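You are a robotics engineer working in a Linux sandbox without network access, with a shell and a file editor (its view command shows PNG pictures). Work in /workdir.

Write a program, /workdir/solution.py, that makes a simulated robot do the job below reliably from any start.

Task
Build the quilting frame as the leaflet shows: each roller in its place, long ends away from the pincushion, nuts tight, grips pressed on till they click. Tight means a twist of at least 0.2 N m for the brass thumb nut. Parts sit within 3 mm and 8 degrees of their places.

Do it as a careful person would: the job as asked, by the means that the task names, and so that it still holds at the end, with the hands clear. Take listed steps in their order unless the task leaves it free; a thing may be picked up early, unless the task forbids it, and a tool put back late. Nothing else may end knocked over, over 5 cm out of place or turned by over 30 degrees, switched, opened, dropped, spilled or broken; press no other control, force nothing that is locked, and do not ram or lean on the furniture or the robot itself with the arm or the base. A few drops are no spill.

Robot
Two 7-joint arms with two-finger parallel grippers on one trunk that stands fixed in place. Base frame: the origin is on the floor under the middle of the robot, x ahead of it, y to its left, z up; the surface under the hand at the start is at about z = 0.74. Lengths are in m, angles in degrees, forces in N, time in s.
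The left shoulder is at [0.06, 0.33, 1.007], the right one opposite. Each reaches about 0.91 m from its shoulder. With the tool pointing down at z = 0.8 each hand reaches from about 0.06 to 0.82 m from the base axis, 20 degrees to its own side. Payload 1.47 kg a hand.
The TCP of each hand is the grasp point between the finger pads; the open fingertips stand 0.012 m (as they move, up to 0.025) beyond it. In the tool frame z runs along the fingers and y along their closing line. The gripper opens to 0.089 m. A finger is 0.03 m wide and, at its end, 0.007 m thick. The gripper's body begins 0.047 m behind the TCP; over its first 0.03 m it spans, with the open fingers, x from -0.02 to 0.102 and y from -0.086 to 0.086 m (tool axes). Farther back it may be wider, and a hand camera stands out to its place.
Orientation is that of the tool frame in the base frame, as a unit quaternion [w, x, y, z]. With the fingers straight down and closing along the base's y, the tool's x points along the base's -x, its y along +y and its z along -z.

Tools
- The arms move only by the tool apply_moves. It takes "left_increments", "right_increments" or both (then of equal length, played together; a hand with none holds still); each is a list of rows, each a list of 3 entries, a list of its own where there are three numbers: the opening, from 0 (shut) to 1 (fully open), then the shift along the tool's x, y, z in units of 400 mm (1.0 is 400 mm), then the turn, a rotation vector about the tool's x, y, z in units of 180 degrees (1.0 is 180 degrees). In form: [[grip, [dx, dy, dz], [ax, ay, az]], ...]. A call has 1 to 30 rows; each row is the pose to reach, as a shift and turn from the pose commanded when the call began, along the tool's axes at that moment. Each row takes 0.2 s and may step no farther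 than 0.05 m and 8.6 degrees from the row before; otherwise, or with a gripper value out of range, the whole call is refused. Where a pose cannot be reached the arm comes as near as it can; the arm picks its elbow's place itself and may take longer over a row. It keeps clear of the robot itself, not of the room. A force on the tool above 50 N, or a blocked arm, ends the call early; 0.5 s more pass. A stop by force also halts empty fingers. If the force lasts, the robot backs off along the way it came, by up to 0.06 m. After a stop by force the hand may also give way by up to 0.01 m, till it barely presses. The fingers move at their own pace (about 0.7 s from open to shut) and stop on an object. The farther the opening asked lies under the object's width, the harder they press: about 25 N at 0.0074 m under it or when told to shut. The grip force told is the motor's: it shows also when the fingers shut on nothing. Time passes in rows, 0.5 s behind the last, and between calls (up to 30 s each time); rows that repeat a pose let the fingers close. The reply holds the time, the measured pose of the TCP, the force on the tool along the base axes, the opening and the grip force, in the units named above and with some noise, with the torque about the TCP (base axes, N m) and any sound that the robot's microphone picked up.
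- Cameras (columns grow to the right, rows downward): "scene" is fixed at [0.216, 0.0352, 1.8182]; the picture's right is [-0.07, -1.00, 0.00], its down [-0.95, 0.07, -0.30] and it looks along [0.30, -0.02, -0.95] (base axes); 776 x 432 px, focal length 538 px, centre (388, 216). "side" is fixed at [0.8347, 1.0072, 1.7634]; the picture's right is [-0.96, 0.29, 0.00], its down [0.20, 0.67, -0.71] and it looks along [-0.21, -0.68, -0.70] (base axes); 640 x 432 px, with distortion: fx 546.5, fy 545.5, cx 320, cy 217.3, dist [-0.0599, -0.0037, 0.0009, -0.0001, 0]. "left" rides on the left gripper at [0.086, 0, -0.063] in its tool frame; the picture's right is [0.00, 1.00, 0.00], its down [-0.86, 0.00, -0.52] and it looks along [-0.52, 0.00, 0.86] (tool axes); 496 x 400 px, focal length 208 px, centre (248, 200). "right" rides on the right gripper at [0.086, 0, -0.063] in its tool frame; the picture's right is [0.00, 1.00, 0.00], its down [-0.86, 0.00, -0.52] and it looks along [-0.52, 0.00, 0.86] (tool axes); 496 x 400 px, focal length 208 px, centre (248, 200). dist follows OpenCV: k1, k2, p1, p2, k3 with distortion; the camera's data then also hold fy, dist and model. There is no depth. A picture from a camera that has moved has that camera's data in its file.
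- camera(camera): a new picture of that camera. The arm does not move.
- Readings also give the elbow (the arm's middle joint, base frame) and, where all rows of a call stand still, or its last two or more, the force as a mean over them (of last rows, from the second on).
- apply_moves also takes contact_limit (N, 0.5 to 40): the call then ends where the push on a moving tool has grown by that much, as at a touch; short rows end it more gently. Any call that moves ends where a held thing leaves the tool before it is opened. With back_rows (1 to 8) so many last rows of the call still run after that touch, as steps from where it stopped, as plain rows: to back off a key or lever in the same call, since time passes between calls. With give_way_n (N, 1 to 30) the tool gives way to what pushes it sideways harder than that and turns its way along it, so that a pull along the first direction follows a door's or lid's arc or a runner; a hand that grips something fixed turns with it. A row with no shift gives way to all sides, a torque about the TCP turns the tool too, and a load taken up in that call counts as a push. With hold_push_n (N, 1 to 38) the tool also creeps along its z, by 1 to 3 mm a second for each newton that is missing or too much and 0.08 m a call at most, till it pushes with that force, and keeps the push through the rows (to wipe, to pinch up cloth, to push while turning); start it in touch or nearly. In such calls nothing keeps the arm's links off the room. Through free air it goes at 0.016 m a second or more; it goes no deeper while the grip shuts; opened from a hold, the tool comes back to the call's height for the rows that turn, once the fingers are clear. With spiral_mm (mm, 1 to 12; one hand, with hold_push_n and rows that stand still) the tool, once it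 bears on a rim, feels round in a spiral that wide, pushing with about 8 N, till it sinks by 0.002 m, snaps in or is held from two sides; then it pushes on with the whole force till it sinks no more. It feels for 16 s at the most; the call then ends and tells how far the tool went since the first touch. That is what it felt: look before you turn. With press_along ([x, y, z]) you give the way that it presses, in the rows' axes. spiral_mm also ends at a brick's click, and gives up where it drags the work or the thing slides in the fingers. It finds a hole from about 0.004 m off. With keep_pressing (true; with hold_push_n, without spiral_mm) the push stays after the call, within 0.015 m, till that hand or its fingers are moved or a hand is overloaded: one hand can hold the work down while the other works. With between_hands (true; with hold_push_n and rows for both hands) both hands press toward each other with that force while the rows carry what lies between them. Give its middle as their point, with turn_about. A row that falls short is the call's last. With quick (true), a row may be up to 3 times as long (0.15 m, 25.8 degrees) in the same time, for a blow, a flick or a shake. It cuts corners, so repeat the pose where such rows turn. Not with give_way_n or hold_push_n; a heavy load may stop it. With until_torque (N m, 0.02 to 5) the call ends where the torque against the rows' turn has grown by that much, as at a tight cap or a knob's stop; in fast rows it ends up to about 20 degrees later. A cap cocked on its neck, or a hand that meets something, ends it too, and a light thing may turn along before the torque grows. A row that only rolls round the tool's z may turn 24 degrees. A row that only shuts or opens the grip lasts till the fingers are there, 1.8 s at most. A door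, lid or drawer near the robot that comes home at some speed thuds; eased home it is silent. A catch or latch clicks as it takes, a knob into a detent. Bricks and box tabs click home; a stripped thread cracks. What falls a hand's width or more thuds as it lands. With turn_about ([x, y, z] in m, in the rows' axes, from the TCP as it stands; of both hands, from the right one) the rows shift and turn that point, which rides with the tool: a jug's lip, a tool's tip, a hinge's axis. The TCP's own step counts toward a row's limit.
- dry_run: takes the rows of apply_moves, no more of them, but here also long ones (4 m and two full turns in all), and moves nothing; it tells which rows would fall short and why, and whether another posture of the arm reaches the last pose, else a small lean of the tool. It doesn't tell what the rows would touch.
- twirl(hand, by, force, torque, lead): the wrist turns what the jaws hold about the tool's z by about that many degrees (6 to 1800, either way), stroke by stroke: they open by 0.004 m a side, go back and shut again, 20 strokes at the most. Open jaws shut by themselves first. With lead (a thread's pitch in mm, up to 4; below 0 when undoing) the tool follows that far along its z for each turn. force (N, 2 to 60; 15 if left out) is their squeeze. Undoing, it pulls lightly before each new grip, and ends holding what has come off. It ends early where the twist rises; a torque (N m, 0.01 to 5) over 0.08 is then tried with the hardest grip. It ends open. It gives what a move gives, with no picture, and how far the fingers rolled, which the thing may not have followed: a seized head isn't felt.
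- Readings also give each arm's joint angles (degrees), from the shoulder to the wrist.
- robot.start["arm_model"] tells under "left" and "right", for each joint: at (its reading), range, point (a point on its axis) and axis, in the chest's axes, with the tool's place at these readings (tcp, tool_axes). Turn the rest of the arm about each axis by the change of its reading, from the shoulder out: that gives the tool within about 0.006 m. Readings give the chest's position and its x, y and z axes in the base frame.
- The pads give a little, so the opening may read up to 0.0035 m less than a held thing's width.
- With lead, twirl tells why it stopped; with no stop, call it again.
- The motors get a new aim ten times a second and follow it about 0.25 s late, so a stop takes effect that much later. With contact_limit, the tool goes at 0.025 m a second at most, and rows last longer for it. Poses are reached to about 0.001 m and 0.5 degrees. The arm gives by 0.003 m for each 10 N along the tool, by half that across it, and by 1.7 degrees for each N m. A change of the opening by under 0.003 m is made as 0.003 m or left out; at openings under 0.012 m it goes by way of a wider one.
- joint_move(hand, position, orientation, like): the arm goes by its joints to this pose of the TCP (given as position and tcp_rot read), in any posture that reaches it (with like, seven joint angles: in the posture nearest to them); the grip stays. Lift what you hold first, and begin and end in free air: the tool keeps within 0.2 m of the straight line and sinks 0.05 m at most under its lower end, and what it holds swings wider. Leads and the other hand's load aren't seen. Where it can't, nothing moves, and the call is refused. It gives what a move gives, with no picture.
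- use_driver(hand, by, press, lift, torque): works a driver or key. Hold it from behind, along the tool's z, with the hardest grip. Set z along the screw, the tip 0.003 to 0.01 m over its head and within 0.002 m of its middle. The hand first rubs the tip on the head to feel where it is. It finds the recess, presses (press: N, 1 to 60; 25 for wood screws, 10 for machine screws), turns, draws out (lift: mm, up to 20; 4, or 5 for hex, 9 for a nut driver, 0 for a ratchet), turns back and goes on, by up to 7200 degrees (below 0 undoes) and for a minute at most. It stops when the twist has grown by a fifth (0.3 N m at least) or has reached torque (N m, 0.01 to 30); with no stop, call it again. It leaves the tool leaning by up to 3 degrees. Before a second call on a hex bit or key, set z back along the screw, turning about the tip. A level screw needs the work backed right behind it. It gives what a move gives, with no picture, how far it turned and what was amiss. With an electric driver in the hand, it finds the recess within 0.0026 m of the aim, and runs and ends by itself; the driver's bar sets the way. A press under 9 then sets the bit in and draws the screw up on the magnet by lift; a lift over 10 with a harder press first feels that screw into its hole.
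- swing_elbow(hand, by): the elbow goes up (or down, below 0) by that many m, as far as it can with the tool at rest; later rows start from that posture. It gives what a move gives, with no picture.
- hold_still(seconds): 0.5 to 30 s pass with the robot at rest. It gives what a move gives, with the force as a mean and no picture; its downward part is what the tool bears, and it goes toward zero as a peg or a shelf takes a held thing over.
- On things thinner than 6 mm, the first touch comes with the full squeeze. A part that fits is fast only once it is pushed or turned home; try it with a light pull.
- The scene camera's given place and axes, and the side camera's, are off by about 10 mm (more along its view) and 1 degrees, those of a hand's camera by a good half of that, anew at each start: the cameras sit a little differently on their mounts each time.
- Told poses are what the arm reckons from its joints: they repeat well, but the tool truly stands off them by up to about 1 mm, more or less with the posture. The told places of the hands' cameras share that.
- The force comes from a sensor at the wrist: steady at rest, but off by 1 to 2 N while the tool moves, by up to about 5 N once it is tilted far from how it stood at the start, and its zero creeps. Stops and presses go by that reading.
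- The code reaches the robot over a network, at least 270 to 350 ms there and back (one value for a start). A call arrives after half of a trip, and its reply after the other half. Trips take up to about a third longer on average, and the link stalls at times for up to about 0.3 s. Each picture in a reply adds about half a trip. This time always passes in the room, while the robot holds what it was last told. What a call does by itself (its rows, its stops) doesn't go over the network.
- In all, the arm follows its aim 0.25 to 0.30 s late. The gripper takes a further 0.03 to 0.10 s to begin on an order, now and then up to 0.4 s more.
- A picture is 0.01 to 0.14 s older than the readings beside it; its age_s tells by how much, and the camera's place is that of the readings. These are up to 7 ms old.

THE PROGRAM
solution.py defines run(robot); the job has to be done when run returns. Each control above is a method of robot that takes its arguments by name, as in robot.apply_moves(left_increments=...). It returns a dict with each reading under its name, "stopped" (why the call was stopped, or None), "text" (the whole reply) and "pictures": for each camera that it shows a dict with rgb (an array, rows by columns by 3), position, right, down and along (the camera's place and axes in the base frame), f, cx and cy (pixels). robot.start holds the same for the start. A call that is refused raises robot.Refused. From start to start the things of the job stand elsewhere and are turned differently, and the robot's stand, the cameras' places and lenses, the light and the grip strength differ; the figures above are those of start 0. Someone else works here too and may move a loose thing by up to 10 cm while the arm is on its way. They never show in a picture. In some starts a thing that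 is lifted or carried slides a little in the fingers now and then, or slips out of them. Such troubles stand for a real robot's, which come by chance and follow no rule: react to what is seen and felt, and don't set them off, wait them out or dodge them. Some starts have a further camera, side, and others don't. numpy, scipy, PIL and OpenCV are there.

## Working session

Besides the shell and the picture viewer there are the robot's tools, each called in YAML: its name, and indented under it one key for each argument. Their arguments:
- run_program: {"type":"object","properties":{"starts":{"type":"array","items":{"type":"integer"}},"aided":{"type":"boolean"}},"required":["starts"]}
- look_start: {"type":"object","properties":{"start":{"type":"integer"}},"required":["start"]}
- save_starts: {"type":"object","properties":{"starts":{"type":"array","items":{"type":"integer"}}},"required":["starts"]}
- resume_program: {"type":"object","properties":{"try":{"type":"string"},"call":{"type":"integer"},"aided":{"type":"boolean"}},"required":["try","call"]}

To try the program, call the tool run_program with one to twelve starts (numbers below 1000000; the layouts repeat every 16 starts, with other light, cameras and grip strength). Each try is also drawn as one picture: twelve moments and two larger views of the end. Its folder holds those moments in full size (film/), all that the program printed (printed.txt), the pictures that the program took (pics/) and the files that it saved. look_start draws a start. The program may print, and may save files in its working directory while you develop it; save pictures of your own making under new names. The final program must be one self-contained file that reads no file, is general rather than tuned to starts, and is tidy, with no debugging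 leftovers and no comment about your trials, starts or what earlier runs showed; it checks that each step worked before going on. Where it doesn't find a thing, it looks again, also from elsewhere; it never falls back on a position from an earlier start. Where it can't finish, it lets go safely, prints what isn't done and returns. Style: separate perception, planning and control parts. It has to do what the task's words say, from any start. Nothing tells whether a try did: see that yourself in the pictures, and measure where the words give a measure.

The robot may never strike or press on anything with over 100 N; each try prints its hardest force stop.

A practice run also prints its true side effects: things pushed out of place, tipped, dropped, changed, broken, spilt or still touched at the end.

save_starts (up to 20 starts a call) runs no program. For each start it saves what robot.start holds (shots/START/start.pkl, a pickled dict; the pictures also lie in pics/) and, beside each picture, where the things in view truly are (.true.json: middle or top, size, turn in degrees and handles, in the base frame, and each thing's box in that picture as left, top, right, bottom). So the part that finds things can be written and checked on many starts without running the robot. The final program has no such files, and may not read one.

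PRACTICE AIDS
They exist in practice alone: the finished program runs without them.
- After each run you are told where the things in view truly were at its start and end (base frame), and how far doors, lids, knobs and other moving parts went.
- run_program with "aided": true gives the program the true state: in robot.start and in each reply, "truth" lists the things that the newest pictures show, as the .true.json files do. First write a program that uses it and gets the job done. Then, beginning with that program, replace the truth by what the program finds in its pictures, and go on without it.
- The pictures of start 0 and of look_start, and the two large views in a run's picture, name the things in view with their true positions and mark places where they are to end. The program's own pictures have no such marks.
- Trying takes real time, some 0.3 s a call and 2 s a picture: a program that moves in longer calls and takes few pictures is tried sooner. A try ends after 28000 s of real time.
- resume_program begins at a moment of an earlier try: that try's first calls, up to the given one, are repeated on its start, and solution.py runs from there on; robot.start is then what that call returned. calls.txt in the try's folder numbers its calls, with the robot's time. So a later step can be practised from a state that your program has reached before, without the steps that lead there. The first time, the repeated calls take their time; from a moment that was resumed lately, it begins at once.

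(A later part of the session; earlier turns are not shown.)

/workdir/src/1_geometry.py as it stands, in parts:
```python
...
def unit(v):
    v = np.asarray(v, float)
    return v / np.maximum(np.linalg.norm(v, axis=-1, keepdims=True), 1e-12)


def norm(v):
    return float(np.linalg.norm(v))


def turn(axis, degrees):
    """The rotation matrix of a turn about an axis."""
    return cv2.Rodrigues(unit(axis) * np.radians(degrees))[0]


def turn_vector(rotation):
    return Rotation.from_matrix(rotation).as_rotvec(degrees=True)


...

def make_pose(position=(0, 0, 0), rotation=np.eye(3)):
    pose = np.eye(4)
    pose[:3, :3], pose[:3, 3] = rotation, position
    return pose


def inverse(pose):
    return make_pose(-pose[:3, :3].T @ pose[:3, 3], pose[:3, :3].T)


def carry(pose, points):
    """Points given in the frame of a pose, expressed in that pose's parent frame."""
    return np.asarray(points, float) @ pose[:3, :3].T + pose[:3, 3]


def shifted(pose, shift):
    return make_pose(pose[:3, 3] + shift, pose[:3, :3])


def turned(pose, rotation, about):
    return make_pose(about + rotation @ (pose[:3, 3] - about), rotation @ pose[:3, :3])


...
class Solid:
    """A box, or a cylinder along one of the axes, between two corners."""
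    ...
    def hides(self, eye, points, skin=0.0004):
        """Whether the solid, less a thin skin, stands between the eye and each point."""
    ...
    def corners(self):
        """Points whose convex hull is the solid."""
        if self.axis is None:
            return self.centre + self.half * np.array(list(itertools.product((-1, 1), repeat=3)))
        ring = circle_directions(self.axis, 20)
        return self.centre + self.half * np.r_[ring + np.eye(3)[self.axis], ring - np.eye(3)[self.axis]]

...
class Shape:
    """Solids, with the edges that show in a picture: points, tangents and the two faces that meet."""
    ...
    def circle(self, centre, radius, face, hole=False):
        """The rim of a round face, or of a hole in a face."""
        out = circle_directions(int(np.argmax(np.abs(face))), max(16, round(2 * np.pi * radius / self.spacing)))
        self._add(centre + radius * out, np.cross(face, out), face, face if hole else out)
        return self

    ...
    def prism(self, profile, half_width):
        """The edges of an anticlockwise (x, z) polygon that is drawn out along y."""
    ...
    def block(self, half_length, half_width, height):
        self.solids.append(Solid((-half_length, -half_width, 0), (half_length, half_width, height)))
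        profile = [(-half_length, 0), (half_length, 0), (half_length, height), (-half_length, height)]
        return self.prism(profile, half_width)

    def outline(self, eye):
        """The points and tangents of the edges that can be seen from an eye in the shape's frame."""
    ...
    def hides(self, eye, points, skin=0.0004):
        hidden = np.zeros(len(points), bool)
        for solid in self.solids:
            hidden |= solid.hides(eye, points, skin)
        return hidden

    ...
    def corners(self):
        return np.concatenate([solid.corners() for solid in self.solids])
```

```bash
cd /workdir; cat > src/2_models.py <<'EOF'


# ======================================================================================
# Models of the hand and of the parts
# ======================================================================================

FULL_OPENING = 0.0888
TOLD_MOUNT = make_pose((0.086, 0, -0.063), turn(Y, -31.12) @ turn(Z, 90))
# Straight stretches of the outline of one open finger, in mm in the tool frame.
FINGER_LINES = (((-12.46, 43.54, -23), (-12.46, 43.54, 6)), ((-9, 43.86, 10.06), (10.5, 43.86, 10.06)),
                ((16.07, 47, 9.66), (16.07, 50.3, 9.66)), ((17.27, 50.14, 8.5), (17.27, 50.14, -3.5)),
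                ((10.11, 56.46, -8), (10.11, 56.46, -24)))


def tip_length(opening):
    """How far the fingertips stand beyond the TCP: they swing on parallel links."""
    return np.sqrt(0.055 ** 2 - (opening / 2 - 0.009) ** 2) - 0.031


def finger_solids(opening):
    """Pads, fingers and links of both sides, in the tool frame."""
    y, z = opening / 2, tip_length(opening)
    one_side = (((-0.016, y, z - 0.017), (0.016, y + 0.007, z)),
                ((-0.016, y, z - 0.040), (0.016, y + 0.012, z - 0.017)),
                ((-0.019, y + 0.001, z - 0.055), (0.019, y + 0.027, z - 0.038)),
                ((-0.020, max(0, y - 0.02), -0.085), (0.020, max(0.062, y + 0.042), z - 0.055)))
    return [Solid(np.multiply(low, (1, s, 1)), np.multiply(high, (1, s, 1))) for low, high in one_side for s in (1, -1)]


PALM_SOLIDS = (Solid((-0.039, -0.062, -0.150), (0.039, 0.062, -0.080)),
               Solid((-0.046, -0.046, -0.300), (0.046, 0.046, -0.150), 2),
               Solid((0.066, -0.020, -0.090), (0.106, 0.020, -0.045)),
               Solid((0.035, -0.010, -0.150), (0.095, 0.010, -0.090)))
ORIGIN = np.zeros(3)
EOF
cat > src/3_perception.py <<'EOF'


# ======================================================================================
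# Perception
# ======================================================================================

class View:
    """A picture of a hand camera, with the true place of that camera on its hand."""

    def __init__(self, picture, mount, opening):
        axes = np.c_[picture["right"], picture["down"], picture["along"]]
        told = make_pose(picture["position"], Rotation.from_matrix(axes).as_matrix())
        self.tool = told @ inverse(TOLD_MOUNT)
        self.focal = picture["f"]
        self.centre = np.array([picture["cx"], picture["cy"]]) - 0.5
        self.rgb = np.asarray(picture["rgb"], np.float32)
        self.smooth = cv2.GaussianBlur(self.rgb, (0, 0), 0.6)
        self.opening = opening
        self.set_mount(mount)

    def set_mount(self, mount):
        self.pose = self.tool @ mount
        self.eye = self.pose[:3, 3]
        self.fingers = self.silhouette(finger_solids(self.opening) + [PALM_SOLIDS[0]], self.tool)

    def in_camera(self, points):
        return (points - self.eye) @ self.pose[:3, :3]

    def project(self, points):
        p = self.in_camera(points)
        return self.centre + self.focal * p[..., :2] / np.maximum(p[..., 2:], 0.005)

    def rays(self, pixels):
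        p = (np.asarray(pixels, float) - self.centre) / self.focal
        return np.concatenate([p, np.ones_like(p[..., :1])], -1) @ self.pose[:3, :3].T

    def on_level(self, pixels, z):
        """Where the rays of pixels meet the level plane at a height."""
        rays = self.rays(pixels)
        return self.eye + rays * (z - self.eye[2]) / np.minimum(rays[..., 2:], -0.05)

    def inside(self, pixels, border=2):
        return np.all((pixels > border) & (pixels < np.array(self.rgb.shape[1::-1]) - 1 - border), -1)

    def silhouette(self, solids, pose):
        mask = np.zeros(self.rgb.shape[:2], np.uint8)
        for solid in solids:
            pixels = np.clip(self.project(carry(pose, solid.corners())), -3000, 3000)
            cv2.fillConvexPoly(mask, cv2.convexHull(np.round(pixels * 8).astype(np.int32)), 1, shift=3)
        return mask.astype(bool)

    def clear_of_hand(self, points, skin=-0.0008):
        """Whether each point lies in the picture and is not hidden by the fingers."""
        to_tool = inverse(self.tool)
        eye, local = carry(to_tool, self.eye), carry(to_tool, points)
        clear = self.inside(self.project(points), 3) & (self.in_camera(points)[:, 2] > 0.02)
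        for solid in finger_solids(self.opening) + [PALM_SOLIDS[0]]:
            clear &= ~solid.hides(eye, local, skin)
        return clear

    def normals(self, points, tangents):
        """The pixels of edge points and the directions across the edges there."""
        pixels = self.project(points)
        along = unit(self.project(points + 1e-4 * tangents) - pixels)
        return pixels, np.stack([-along[..., 1], along[..., 0]], -1)

    def find_edges(self, pixels, normals, reach):
        """For each pixel the offset along its normal to the best edge, and that edge's contrast."""
        steps = np.arange(-reach - 1.5, reach + 1.6, 0.5)
        profile = 0
        for aside in (-0.8, 0, 0.8):
            at = (pixels + aside * normals[:, ::-1] * (1, -1))[:, None] + normals[:, None] * steps[:, None]
            at = at.astype(np.float32)
            profile = profile + cv2.remap(self.smooth, at[..., 0], at[..., 1], cv2.INTER_CUBIC, borderMode=cv2.BORDER_REPLICATE) / 3
        contrast = np.linalg.norm(profile[:, 4:] - profile[:, :-4], axis=2) / np.sqrt(3)
        before, here, after, steps = contrast[:, :-2], contrast[:, 1:-1], contrast[:, 2:], steps[3:-3]
        merit = ((here >= before) & (here > after)) * np.sqrt(here) * np.exp(-0.5 * (steps / reach) ** 2)
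        rows, best = np.arange(len(pixels)), merit.argmax(1)
        a, b, c = before[rows, best], here[rows, best], after[rows, best]
        offsets = steps[best] + 0.25 * np.clip((c - a) / np.maximum(2 * b - a - c, 1e-6), -1, 1)
        return offsets, np.where(merit[rows, best] > 0, b, 0)


MIN_CONTRAST = 5.0


def edge_rows(view, points, pixels, normals, about):
    """How each edge point moves across its edge in the picture when its body shifts and turns."""
    depth = view.in_camera(points)[:, 2:]
    slope = (view.focal * normals @ view.pose[:3, :2].T - ((pixels - view.centre) * normals).sum(1, keepdims=True) * view.pose[:3, 2]) / depth
    return np.c_[slope, np.cross(points - about, slope)]


def robust_step(rows, offsets, weights, information, pull, scale):
    """The shift and turn that best explain the edges' offsets, with a prior and outliers set aside."""
    step = np.zeros(6)
    for softness in (3 * scale, 1.5 * scale, scale, scale):
        w = weights / (1 + ((offsets - rows @ step) / softness) ** 2) ** 2
        normal = (rows.T * w) @ rows + information
        step = np.linalg.solve(normal, (rows.T * w) @ offsets + information @ pull)
    return step


def apply_step(pose, step, about):
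    return shifted(turned(pose, cv2.Rodrigues(step[3:])[0], about), step[:3])


def visible_edges(view, shape, pose, others=()):
    points, tangents = shape.outline(carry(inverse(pose), view.eye))
    points, tangents = carry(pose, points), tangents @ pose[:3, :3].T
    seen = view.clear_of_hand(points)
    for other, other_pose in others:
        to_other = inverse(other_pose)
        seen &= ~other.hides(carry(to_other, view.eye), carry(to_other, points), -0.0005)
    return points[seen], tangents[seen]


@dataclass
class Fit:
    pose: np.ndarray
    support: float  # the share of the visible outline that lies on edges in the pictures
    count: int  # how many outline points were visible


def fit_shape(views, shape, pose, spread, reaches=(6, 3, 2, 1.5), axes=np.eye(3), others=(), prior=None):
    """Moves a shape till its outline lies on the pictures' edges.

    spread tells how far off the prior pose may be, along the given axes (m) and about them (degrees).
    others are (shape, pose) pairs that may hide it.
    """
    prior = pose if prior is None else prior
    middle = shape.corners().mean(0)
    frame = np.kron(np.eye(2), axes)
    information = frame @ np.diag(np.r_[spread[:3], np.radians(spread[3:])] ** -2.0) @ frame.T
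    support, count = 0.0, 0
    for reach in reaches:
        about, found = carry(pose, middle), []
        for view in views:
            points, tangents = visible_edges(view, shape, pose, others)
            if len(points):
                pixels, normals = view.normals(points, tangents)
                found.append((edge_rows(view, points, pixels, normals, about), *view.find_edges(pixels, normals, reach)))
        if not found:
            return Fit(pose, 0.0, 0)
        rows, offsets, contrast = (np.concatenate(column) for column in zip(*found))
        pull = np.r_[carry(prior, middle) - about, np.radians(turn_vector(prior[:3, :3] @ pose[:3, :3].T))]
        weights = (contrast > MIN_CONTRAST) * np.minimum(contrast / 20, 1)
        step = robust_step(rows, offsets, weights, information, pull, max(0.7, reach / 2.5))
        pose = apply_step(pose, step, about)
        on_edge = (np.abs(offsets - rows @ step) < 0.9) * np.clip(contrast / MIN_CONTRAST - 0.8, 0, 1)
        support, count = float(on_edge.mean()), len(rows)
    return Fit(pose, support, count)


def calibrate_mount(pictures):
    """Finds how a camera sits on its hand from the outline of the open fingers in a few pictures."""
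    brightest = np.max([np.asarray(p["rgb"]) for p in pictures], axis=0)
    mean = np.mean([np.asarray(p["rgb"], np.float32) for p in pictures], axis=0)
    view = View(dict(pictures[0], rgb=mean), TOLD_MOUNT, FULL_OPENING)
    view.pose, view.eye = TOLD_MOUNT, TOLD_MOUNT[:3, 3]
    lines = [(np.multiply(a, (1e-3, s * 1e-3, 1e-3)), np.multiply(b, (1e-3, s * 1e-3, 1e-3)))[::s] for a, b in FINGER_LINES for s in (1, -1)]
    spread = [np.linspace(a, b, max(3, int(norm(b - a) / 0.0008))) for a, b in lines]
    points = np.concatenate(spread)
    tangents = np.concatenate([np.tile(unit(p[-1] - p[0]), (len(p), 1)) for p in spread])

    dark = cv2.GaussianBlur((brightest.max(2) < 75).astype(np.float32), (0, 0), 1.5)
    shifts = np.array(list(itertools.product(np.arange(-0.020, 0.0201, 0.002), repeat=3)))
    pixels, normals = view.normals(points[::4] + shifts[:, None], tangents[::4])
    sides = [cv2.remap(dark, *np.float32(pixels + 3 * s * normals).transpose(2, 0, 1), cv2.INTER_LINEAR) for s in (1, -1)]
    hand = make_pose(shifts[(sides[0] - sides[1]).mean(1).argmax()])

    information = np.diag(np.r_[[0.01] * 3, np.radians([1.0] * 3)] ** -2.0)
    for reach in (6, 5, 4, 3, 2, 2):
        moved = carry(hand, points)
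        pixels, normals = view.normals(moved, tangents @ hand[:3, :3].T)
        offsets, contrast = view.find_edges(pixels, normals, reach)
        rows = edge_rows(view, moved, pixels, normals, view.eye)
        pull = np.r_[view.eye - carry(hand, view.eye), -np.radians(turn_vector(hand[:3, :3]))]
        weights = 10 * view.inside(pixels) * np.clip(contrast / 20 - 0.5, 0, 1)
        step = robust_step(rows, offsets, weights, information, pull, reach / 4)
        hand = apply_step(hand, step, view.eye)
    return inverse(hand) @ TOLD_MOUNT, float(np.mean(np.abs(offsets - rows @ step) < 0.6))
EOF
cat > dev/lib.py <<'EOF'
import glob,pickle,sys,time
exec(''.join(open(f).read() for f in sorted(glob.glob('/workdir/src/[1-9]*.py'))))
np.set_printoptions(precision=3,suppress=True,linewidth=170)
def load(p): return pickle.load(open(p,'rb'))
def draw(view,items,sc=3,crop=None,col=(0,255,0)):
    im=cv2.resize(view.rgb.astype(np.uint8),None,fx=sc,fy=sc,interpolation=cv2.INTER_CUBIC); allp=[]
    for sh,pose in items:
        p,t=visible_edges(view,sh,pose); uv=(view.project(p)+0.5)*sc-0.5; allp.append(uv)
        for u in uv: cv2.circle(im,tuple(np.round(u*8).astype(int)),5,col,-1,cv2.LINE_AA,3)
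    if crop:
        c=(view.project(carry(items[0][1],items[0][0].corners().mean(0)))*sc).astype(int); im=cv2.copyMakeBorder(im,crop,crop,crop,crop,0); c=np.clip(c,0,[496*sc,400*sc])
        im=im[c[1]:c[1]+2*crop,c[0]:c[0]+2*crop]
    return im
def montage(ims,cols,out='/workdir/pics/t.png'):
    h=max(i.shape[0] for i in ims);w=max(i.shape[1] for i in ims); M=np.zeros((h*((len(ims)+cols-1)//cols),w*cols,3),np.uint8)
    for k,i in enumerate(ims): M[k//cols*h:k//cols*h+i.shape[0],k%cols*w:k%cols*w+i.shape[1]]=i
    cv2.imwrite(out,M[...,::-1])
def mount_vec(m): return np.r_[(m[:3,3]-TOLD_MOUNT[:3,3])*1000,turn_vector(TOLD_MOUNT[:3,:3].T@m[:3,:3])]
EOF
cat > /tmp/c.py <<'EOF'
exec(open('dev/lib.py').read())
print(TOLD_MOUNT)
ba=load('dev/ba.pkl'); M={}
for (run,side),x in ba.items():
    Ps=[load(f) for f in sorted(glob.glob(f'{run}/{side}*.pkl'))]
    t=time.time(); m,q=calibrate_mount(Ps); t=time.time()-t; m2,q2=calibrate_mount(Ps[:2]); m1,q1=calibrate_mount(Ps[:1]); M[run,side]=m
    print(run[-3:],side[0],(mount_vec(m)-x).round(2),round(q,2),'|2',(mount_vec(m2)-mount_vec(m)).round(2),round(q2,2),'|1',np.abs(mount_vec(m1)-mount_vec(m))[:3].max().round(2),round(q1,2))
print(t)
pickle.dump(M,open('dev/mounts.pkl','wb'))
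EOF
python3 /tmp/c.py
```

```text
[[ 0.    -0.856 -0.517  0.086]
 [ 1.     0.     0.     0.   ]
 [ 0.    -0.517  0.856 -0.063]
 [ 0.     0.     0.     1.   ]]
rt1 l [-0.03 -0.04 -0.46  0.14  0.07 -0.06] 1.0 |2 [-0.04 -0.23 -0.   -0.    0.1  -0.03] 0.93 |1 0.21 0.89
rt1 r [-3.99  9.41 -6.68  0.94 -1.43 -0.09] 0.99 |2 [-0.07  0.07 -0.13  0.07 -0.02  0.01] 0.99 |1 0.13 0.98
t10 l [ 0.14  0.18 -0.38  0.09 -0.01  0.04] 0.99 |2 [-0.02 -0.1  -0.04  0.    0.04 -0.02] 0.97 |1 0.27 0.94
t10 r [-0.13 -0.79 -0.06  0.11  0.19 -0.06] 0.99 |2 [ 0.07  0.11  0.14 -0.11 -0.04  0.03] 0.97 |1 0.22 0.96
t13 l [-0.53  0.29 -0.23  0.2   0.    0.06] 1.0 |2 [ 0.04  0.07  0.05 -0.05 -0.02  0.02] 0.98 |1 0.14 0.96
t13 r [ 0.66  0.02  0.37 -0.05 -0.    0.05] 0.99 |2 [-0.01 -0.08 -0.   -0.01  0.05 -0.01] 0.99 |1 0.08 0.92
rt3 l [ 0.19  0.32 -0.09  0.07 -0.05  0.03] 0.99 |2 [ 0.03 -0.08  0.02 -0.04  0.03 -0.02] 0.99 |1 0.08 0.99
rt3 r [-0.48  0.19 -0.43  0.15 -0.04 -0.02] 0.99 |2 [-0.   -0.09  0.   -0.02  0.05 -0.  ] 0.99 |1 0.14 0.99
rt4 l [-0.09 -0.09  0.58  0.13  0.1  -0.06] 0.99 |2 [ 0.    0.06  0.   -0.02 -0.02  0.01] 0.99 |1 0.09 0.96
rt4 r [ 0.06 -0.14  0.02  0.16  0.05  0.05] 0.99 |2 [ 0.05 -0.12  0.1  -0.08  0.08 -0.01] 0.99 |1 0.24 0.98
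rt5 l [-0.54  1.64  1.07  0.03 -0.3   0.16] 0.99 |2 [-0.02 -0.05 -0.   -0.01  0.03 -0.03] 0.96 |1 0.15 0.95
rt5 r [-0.03 -0.   -0.8   0.17 -0.04 -0.  ] 0.99 |2 [ 0.01  0.1  -0.02 -0.   -0.04  0.01] 0.99 |1 0.09 0.92
rt7 l [-0.16 -0.5  -0.1   0.16  0.18  0.08] 0.99 |2 [ 0.03 -0.17 -0.   -0.04  0.07 -0.03] 0.95 |1 0.19 0.96
rt7 r [ 0.01 -0.11  0.42  0.12 -0.    0.09] 1.0 |2 [ 0.03 -0.03  0.05 -0.04  0.02  0.  ] 1.0 |1 0.09 1.0
rt8 l [-2.22  1.16 -0.51  0.53 -0.15  0.05] 1.0 |2 [-0.06  0.05 -0.05  0.02 -0.02  0.03] 0.99 |1 0.04 0.93
rt8 r [ 0.14  0.02  0.58  0.03 -0.   -0.05] 0.99 |2 [-0.04 -0.16 -0.04  0.02  0.08 -0.03] 0.99 |1 0.05 0.99
0.06885623931884766
```

```bash
cd /workdir; cat > dev/meas.py <<'EOF'
exec(open('dev/lib.py').read())
from scipy.spatial import cKDTree
M=load('dev/mounts.pkl')
def views(run,side,pat='*'):
    return [View(load(f),M[run,side],0.0888) for f in sorted(glob.glob(f'{run}/{side}{pat}.pkl'))]
def truth(s,name):
    T=json.load(open(f'shots/{s}/pics/000_scene.true.json'))['things']; return [t for t in T if name in t['name']]
import json
def base(d):
    L,W,H,xl,xr,ys,rs,top,xring,ro,ri,hr,rt,zt=d*1e-3
    s=Shape(0.003).block(L/2,W/2,H)
    for x in (xl,xr):
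        for y in (ys,-ys):
            s.rod(np.array([x,y,0]),2,H,zt,rs,(False,False)); s.rod(np.array([x,y,0]),2,zt,top,rt,(False,True),0.002)
    s.circle(np.array([xring,0,H+hr]),ro,Z).circle(np.array([xring,0,H+hr]),ri,Z,True).circle(np.array([xring,0,H]),ro,-Z)
    return s
def cheek(d):
    L,W,H,xh,rh,sp,wn,dn=d*1e-3
    prof=[(-L/2,0),(L/2,0),(L/2,H)]
    for x in (sp,0,-sp): prof+=[(x+wn/2,H),(x+wn/2,H-dn),(x-wn/2,H-dn),(x-wn/2,H)]
    prof+=[(-L/2,H)]
    s=Shape(0.002).prism(prof,W/2); s.solids.append(Solid((-L/2,-W/2,0),(L/2,W/2,H-dn)))
    e=[L/2,sp+wn/2,sp-wn/2,wn/2]; e=e+[-a for a in e[::-1]]
    for a,b in zip(e[::2],e[1::2]): s.solids.append(Solid((a,-W/2,0),(b,W/2,H)))
    for x in (xh,-xh): s.circle(np.array([x,0,H]),rh,Z,True)
    return s
def bar(d):
    L,W,H,xh,rh=d*1e-3; s=Shape(0.002).block(L/2,W/2,H)
    for x in (xh,-xh): s.circle(np.array([x,0,H]),rh,Z,True)
    return s
def leg(d):
    r,H,rh=d*1e-3; return Shape(0.0015).rod(ORIGIN,2,0,H,r).circle(H*Z,rh,Z,True)
def nut(d):
    r,H,h,rhub,rh=d*1e-3; return Shape(0.0015).rod(ORIGIN,2,h,H,r).rod(ORIGIN,2,0,h,rhub,(True,False)).circle(H*Z,rh,Z,True)
def grip(d):
    r,H=d*1e-3; return Shape(0.0015).rod(ORIGIN,2,0,H,r)
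def roller(d):
    r,lc,rw,lw,ra,a0,a1=d*1e-3
    return Shape(0.002).rod(ORIGIN,0,-lc,lc,r).rod(ORIGIN,0,-lw,-lc,rw,(True,False)).rod(ORIGIN,0,lc,lw,rw,(False,True)).rod(ORIGIN,0,-a0,-lw,ra,(True,False)).rod(ORIGIN,0,lw,a1,ra,(False,True))
def measure(make,d,insts,reaches=(8,6,4,3,2,1.5,1.5,1.5)):
    d=np.array(d,float); n=len(d); poses=[p for _,p in insts]
    for reach in reaches:
        sh=make(d); pert=[make(d+0.01*e) for e in np.eye(n)]; A=[];b=[];W=[]
        for k,(vs,_) in enumerate(insts):
            pose=poses[k]
            for v in vs:
                p,t=visible_edges(v,sh,pose)
                if len(p)<5: continue
                uv,nr=v.normals(p,t); off,c=v.find_edges(uv,nr,reach); rows=edge_rows(v,p,uv,nr,pose[:3,3])
                J=np.zeros((len(p),n+6*len(insts))); J[:,n+6*k:n+6*k+6]=rows*np.r_[[1e-3]*3,[np.pi/180]*3]
                for j,s2 in enumerate(pert):
                    q=carry(pose,s2.outline(carry(inverse(pose),v.eye))[0]); dd,i=cKDTree(q).query(p)
                    J[:,j]=((q[i]-p)*rows[:,:3]).sum(1)/0.01*(dd<3e-5)
                A.append(J);b.append(off);W.append((c>5)*np.minimum(c/20,1))
        A=np.vstack(A);b=np.concatenate(b);W=np.concatenate(W); x=np.zeros(A.shape[1])
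        for s in (3,1.5,1,1):
            w=W/(1+((b-A@x)/(s*max(.6,reach/2.5)))**2)**2; x=np.linalg.solve((A.T*w)@A+np.eye(len(x))*0.3,(A.T*w)@b)
        d+=x[:n]
        for k in range(len(insts)): st=x[n+6*k:n+6*k+6]*np.r_[[1e-3]*3,[np.pi/180]*3]; poses[k]=apply_step(poses[k],st,poses[k][:3,3])
    print(make.__name__,d.round(2),'med',np.median(abs(b-A@x)).round(2))
    for p in poses: print('    ',(p[:3,3]*1000).round(1),turn_vector(p[:3,:3]).round(2))
    return d,poses
def P0(t,dy=0): return make_pose((*t['centre'][:2],t['foot_top_z'][0]),turn(Z,t['yaw']+dy))
if __name__=='__main__':
    R='runs/005_start%d'; ims=[]
    I=[(views(R%s,'left'),P0(truth(s,'base')[0])) for s in (3,4,7,10)]+[(views(R%s,'right'),P0(truth(s,'base')[0])) for s in (3,4,7,10)]
    d,p=measure(base,[320,190,14,-75,142,80,2.5,122,-130,25,21,6,3,100],I); ims.append(draw(I[0][0][0],[(base(d),p[0])],2)); ims.append(draw(I[0][0][3],[(base(d),p[0])],2))
    I=[(views(R%s,'right'),P0(truth(s,'cheek')[0],90)) for s in (3,4,7,10)]
    d,p=measure(cheek,[185,20,34,80,3.5,42,10,14],I); ims.append(draw(I[1][0][3],[(cheek(d),p[1])],4,400))
    I=[(views(R%s,'right'),P0(truth(s,'bar')[0],90)) for s in (3,4,10)]
    d,p=measure(bar,[185,20,12,80,3.5],I)
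    I=[(views(R%s,'left'),P0(truth(s,'leg')[k])) for s,k in ((3,0),(3,1),(4,0),(4,1),(10,1))]
    d,p=measure(leg,[11,40,3.5],I)
    I=[(views(R%s,'left'),P0(truth(s,'nut')[k])) for s,k in ((3,1),(4,1),(10,1),(7,2))]
    d,p=measure(nut,[13,15,5,7,3],I)
    I=[(views(R%s,'left'),make_pose(truth(s,'roller')[k]['centre'])) for s,k in ((3,0),(4,0),(10,2),(7,0))]
    d,p=measure(roller,[13,90,12,100,4,122,138],I); ims.append(draw(I[0][0][0],[(roller(d),p[0])],4,400))
    montage(ims,2)
EOF
python3 dev/meas.py
```

```text
base [ 319.93  189.2    21.3   -78.71  141.54   80.52    0.15  124.09 -131.21   23.13   23.08   -0.31   -0.02  100.  ] med 0.32
     [656.5  86.9 743.4] [ -0.16   0.15 -90.06]
     [706.6 137.3 742.2] [ -0.21   0.2  -89.88]
     [608.5 136.1 743.3] [ -0.07  -0.03 -90.15]
     [608.  137.5 742.6] [ -0.15   0.04 -90.06]
     [658.2  88.9 742.6] [ -0.01   0.2  -89.97]
     [705.9 139.6 741.2] [ -0.07   0.34 -89.89]
     [608.7 138.6 742. ] [ -0.19   0.25 -90.11]
     [607.1 139.3 742.6] [ -0.14   0.22 -89.96]
cheek [184.89  20.06  33.39  78.22   3.2   46.05  11.93  12.31] med 0.25
     [ 648.7 -146.8  745.7] [ 0.04 -0.02  0.02]
     [696.6 -96.2 744.9] [0.75 0.62 0.16]
     [597.9 -97.7 745.6] [-0.33  0.31 -0.03]
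     [597.4 -96.3 746. ] [0.22 0.14 0.07]
bar [185.51  19.81  10.92  78.31   3.18] med 0.22
     [ 649.2 -253.2  745.9] [-0.16  0.06 -0.05]
     [ 697.2 -202.6  744.9] [ 2.46  0.89 -0.06]
     [ 597.8 -202.8  746.4] [-0.51  0.37 -0.05]
leg [10.72 39.39  3.61] med 0.29
     [516.7 232.3 746.5] [  0.08  -0.29 -90.  ]
     [516.6 172.2 746.5] [ -0.17  -0.16 -90.  ]
     [494.  232.3 746.2] [-0.67  0.58 70.  ]
     [566.2 222.6 746.3] [ -0.47  -0.43 -90.  ]
     [467.7 222.9 746.4] [ -0.27  -0.3  -90.  ]
nut [12.07 14.21 14.08  8.68  3.52] med 0.31
     [416.  229.1 740.8] [ -4.26   4.44 -65.88]
     [527.9 284.7 746.7] [  1.05   1.26 171.98]
     [384.5 342.6 746.1] [  7.99   4.17 171.9 ]
     [479.6 211.  746.6] [-1.19  0.4  58.03]
roller [ 13.08  93.59  12.52  93.69   0.92 126.19 135.45] med 0.37
     [614.3 378.7 766.7] [-0.    0.2   0.04]
     [663.1 429.3 766.1] [0.   0.2  0.27]
     [565.8 488.7 765.4] [-0.   -0.05 -0.04]
     [566.3 427.9 766.6] [ 0.   -0.1  -0.13]
```

View /workdir/pics/t.png

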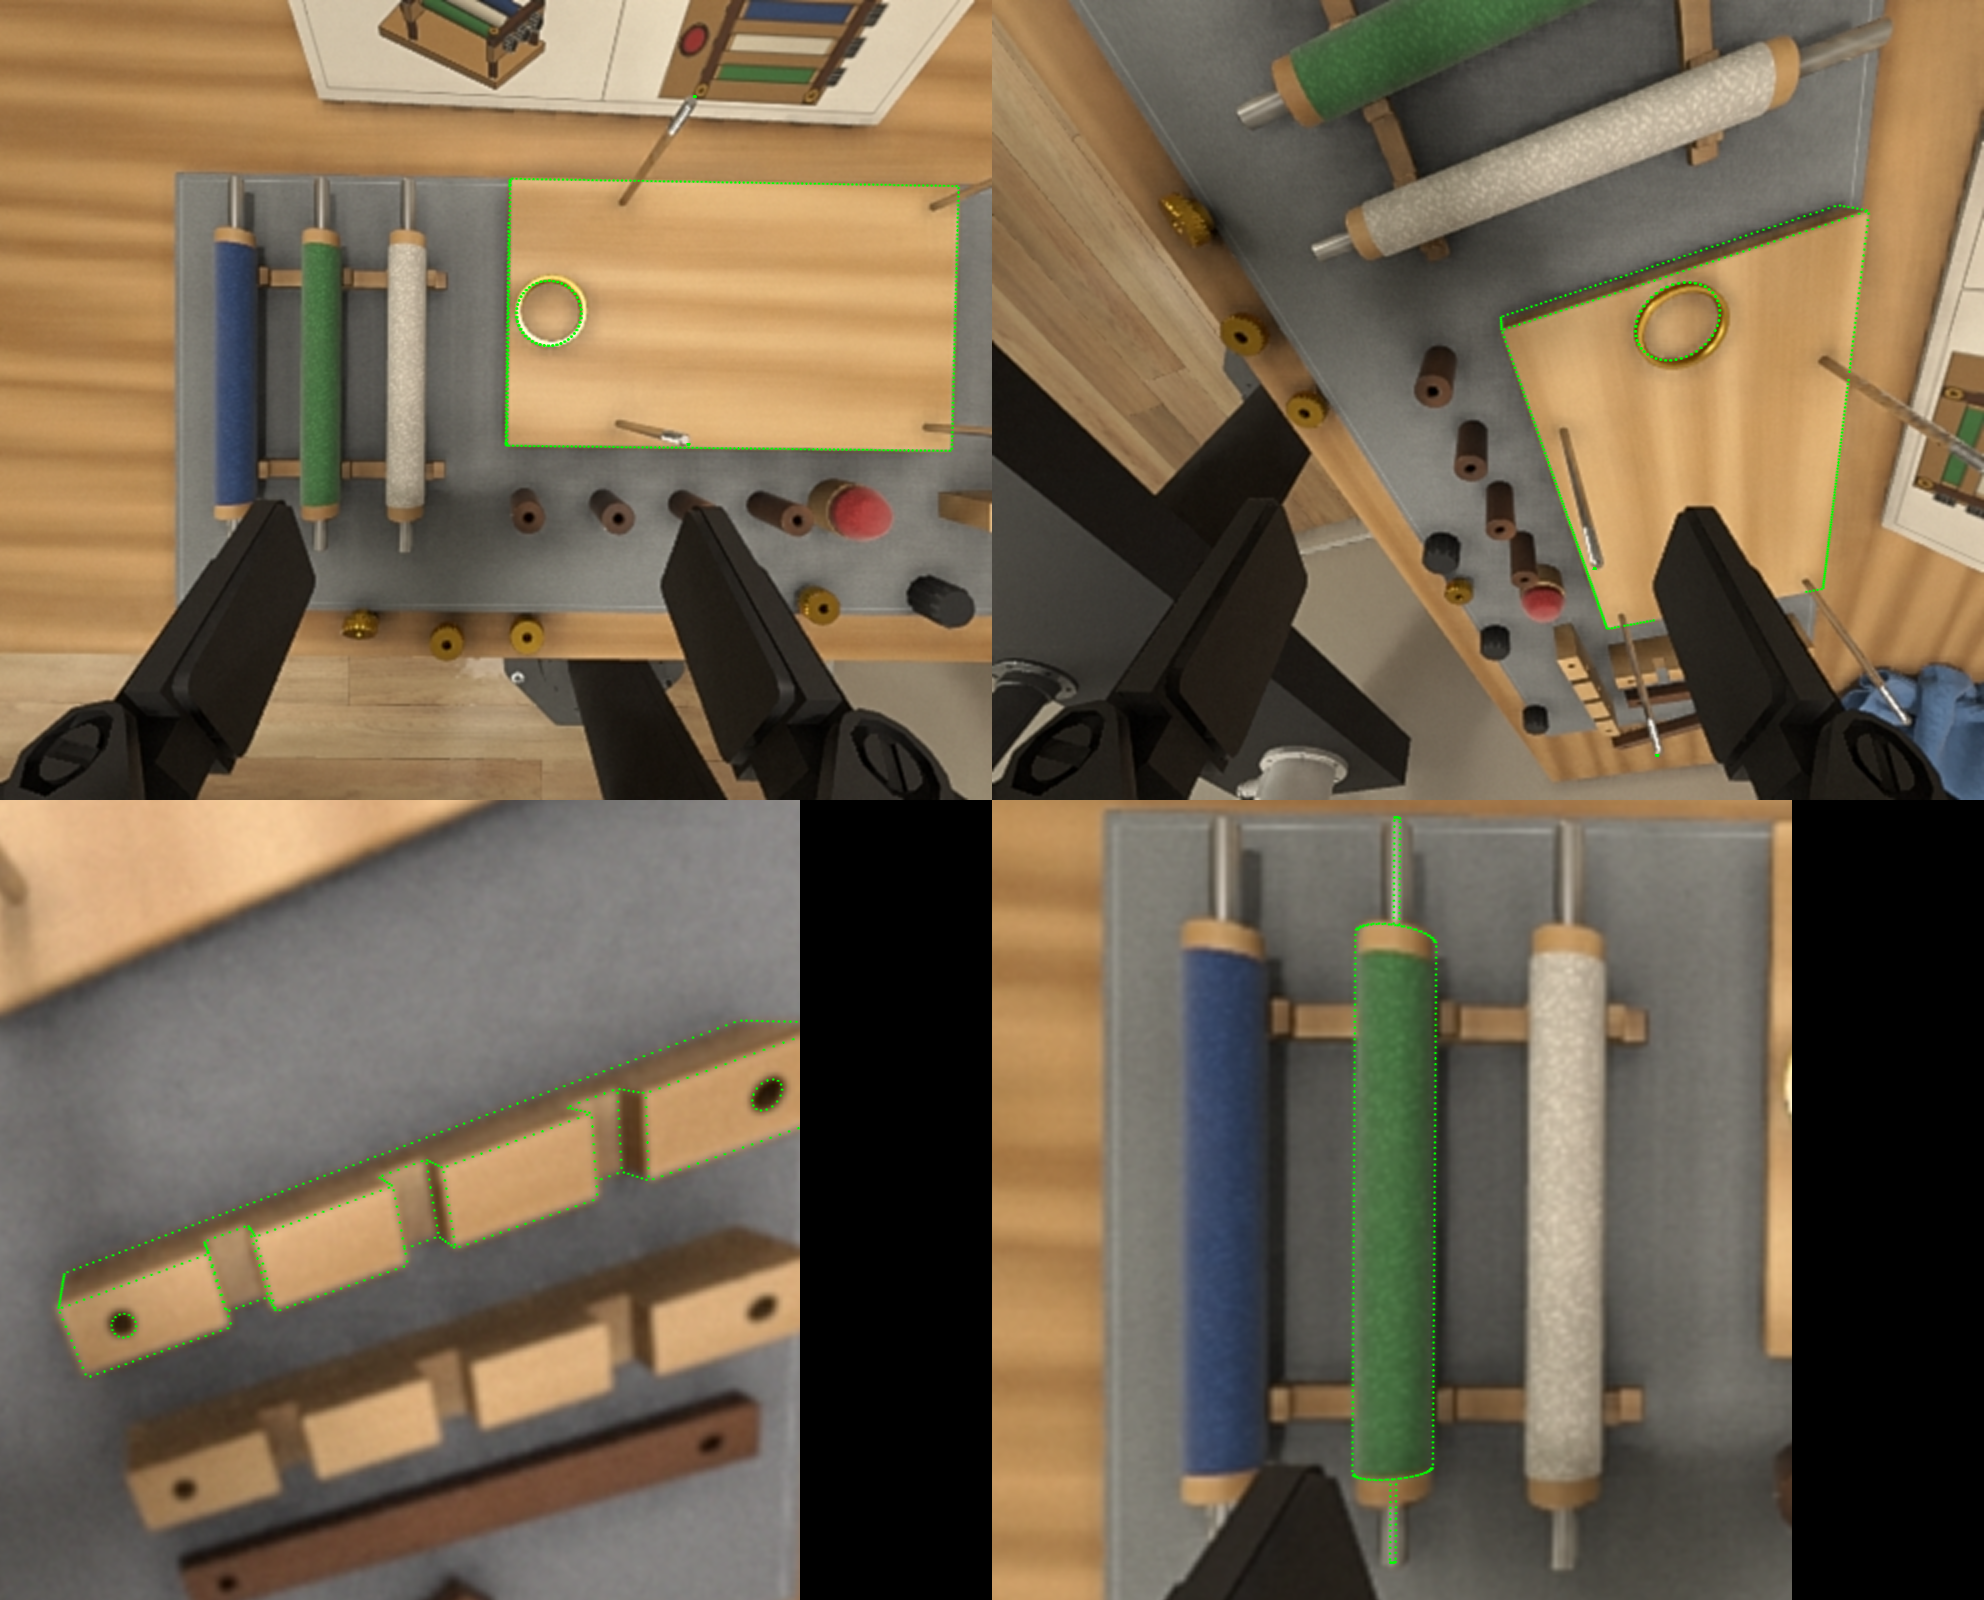

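```bash
cd /workdir; sed -i 's/def measure(make,d,insts,reaches=(8,6,4,3,2,1.5,1.5,1.5)):/def measure(make,d,insts,reaches=(8,6,4,3,2,1.5,1.5,1.5),fix=(),show=True):/; s/    J\[:,j\]=((q\[i\]-p)/    J[:,j]=(j not in fix)*((q[i]-p)/; s/^    for p in poses: print/    for p in poses[:9*show]: print/' dev/meas.py
cat > /tmp/m.py <<'EOF'
exec(open('dev/meas.py').read().split("if __name__")[0])
R='runs/005_start%d'; ims=[]
I=[(views(R%s,'left'),P0(truth(s,'base')[0])) for s in (3,4,7,10)]+[(views(R%s,'right'),P0(truth(s,'base')[0])) for s in (3,4,7,10)]
d,p=measure(base,[320,190,18,-78,141,79,2.7,122,-131,26,22,6,3,100],I,(4,3,3,2,2),fix=(0,1,2,6,7,9,10,11,12),show=False)
I=[(v,q) for (v,_),q in zip(I,p)]
d,p=measure(base,d,I,(1.5,1.5,1.5,1.5),fix=(2,))
r0='runs/003_start0/'; Ps={n:load(r0+n+'.pkl') for n in 'n1 n2 n3 n4 n5 n6 r1 r2 r3 b1 b2'.split()}
m,q=calibrate_mount(list(Ps.values())); V={n:View(P,m,0.0888) for n,P in Ps.items()}
rv=[V['r1'],V['r2'],V['r3']]
for n,uv in (('r1',[(247,156),(247,193),(247,203),(247,218)]),('r2',[(250,100),(250,119),(250,175)])): print(V[n].on_level(np.array(uv),0.767+0.005).round(4)[:,0],V[n].on_level(np.array(uv),0.767+0.013).round(4)[:,0])
I=[(rv,make_pose((0.561,y,0.767))) for y in (0.369,0.429,0.489)]
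d,p=measure(roller,[13,89,12.5,99,4.5,123,137],I,(4,3,3,2,2,1.5),fix=(4,)); I=[(v,q) for (v,_),q in zip(I,p)];d,p=measure(roller,d,I,(1.5,1.5,1.5))
ims.append(draw(V['r1'],[(roller(d),p[1])],3)[150:750,400:1100]); ims.append(draw(V['r2'],[(roller(d),p[1])],3)[0:600,400:1100])
nv=[V[k] for k in 'n1 n2 n3 n4 n5'.split()]
I=[(nv,make_pose((*V['n4'].on_level(np.array(uv),0.77)[:2],0.746))) for uv in ((281,224),(174,213))]
d,p=measure(grip,[15,24],I); ims.append(draw(V['n4'],[(grip(d),p[0])],7,300))
for s,n,uv in ((3,'leftc0',(192,240)),(13,'leftc0',(299,258)),(5,'left1',None)):
    P=load(R%s+f'/{n}.pkl'); v=View(P,M[R%s,'left'],0.0888)
    if uv is None: uv=v.project(np.array([0.316,0.276,0.753])).astype(int)
    ims.append(cv2.resize(P['rgb'][uv[1]-30:uv[1]+30,uv[0]-35:uv[0]+35],None,fx=10,fy=10,interpolation=cv2.INTER_CUBIC))
montage(ims,3)
EOF
python3 /tmp/m.py
```

```text
base [ 320.    190.     18.    -80.45  141.19   78.37    2.7   122.   -130.95   26.     22.      6.      3.    100.  ] med 0.39
base [ 319.09  189.02   18.    -80.08  140.44   78.15    2.77  120.42 -130.03   24.99   22.62    4.31    2.86  100.  ] med 0.35
     [656.5  87.2 747. ] [ -0.12  -0.   -90.05]
     [706.5 137.8 745.9] [ -0.09   0.05 -89.92]
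     [608.4 136.3 746.8] [  0.06  -0.12 -90.09]
     [607.9 137.9 746.3] [ -0.08   0.   -90.04]
     [658.3  88.5 745.7] [ -0.01  -0.07 -89.95]
     [705.9 139.5 744.4] [  0.17   0.38 -89.82]
     [608.5 137.9 745.4] [  0.03  -0.18 -90.09]
     [607.  139.1 745.9] [  0.04   0.17 -89.98]
[0.436 0.459 0.466 0.478] [0.433 0.455 0.461 0.472]
[0.65  0.66  0.696] [0.649 0.659 0.693]
roller [ 12.96  88.83  11.86  98.42   4.5  122.28 136.02] med 0.31
     [560.7 369.3 767.4] [-0.   -0.27  0.22]
     [560.6 429.5 767.2] [-0.   -0.4   0.09]
     [560.5 489.6 767.2] [-0.   -0.37 -0.02]
roller [ 12.98  88.87  12.    98.48   5.03 121.63 135.57] med 0.27
     [560.7 369.2 767.1] [-0.   -0.34  0.27]
     [560.6 429.5 767. ] [ 0.   -0.39  0.02]
     [560.5 489.7 767.3] [ 0.   -0.21 -0.14]
grip [15.92 17.24] med 0.34
     [413.2  38.2 748. ] [-0.55  0.13  0.06]
     [403.2 -23.7 748.2] [-0.17  0.39 -0.06]
```

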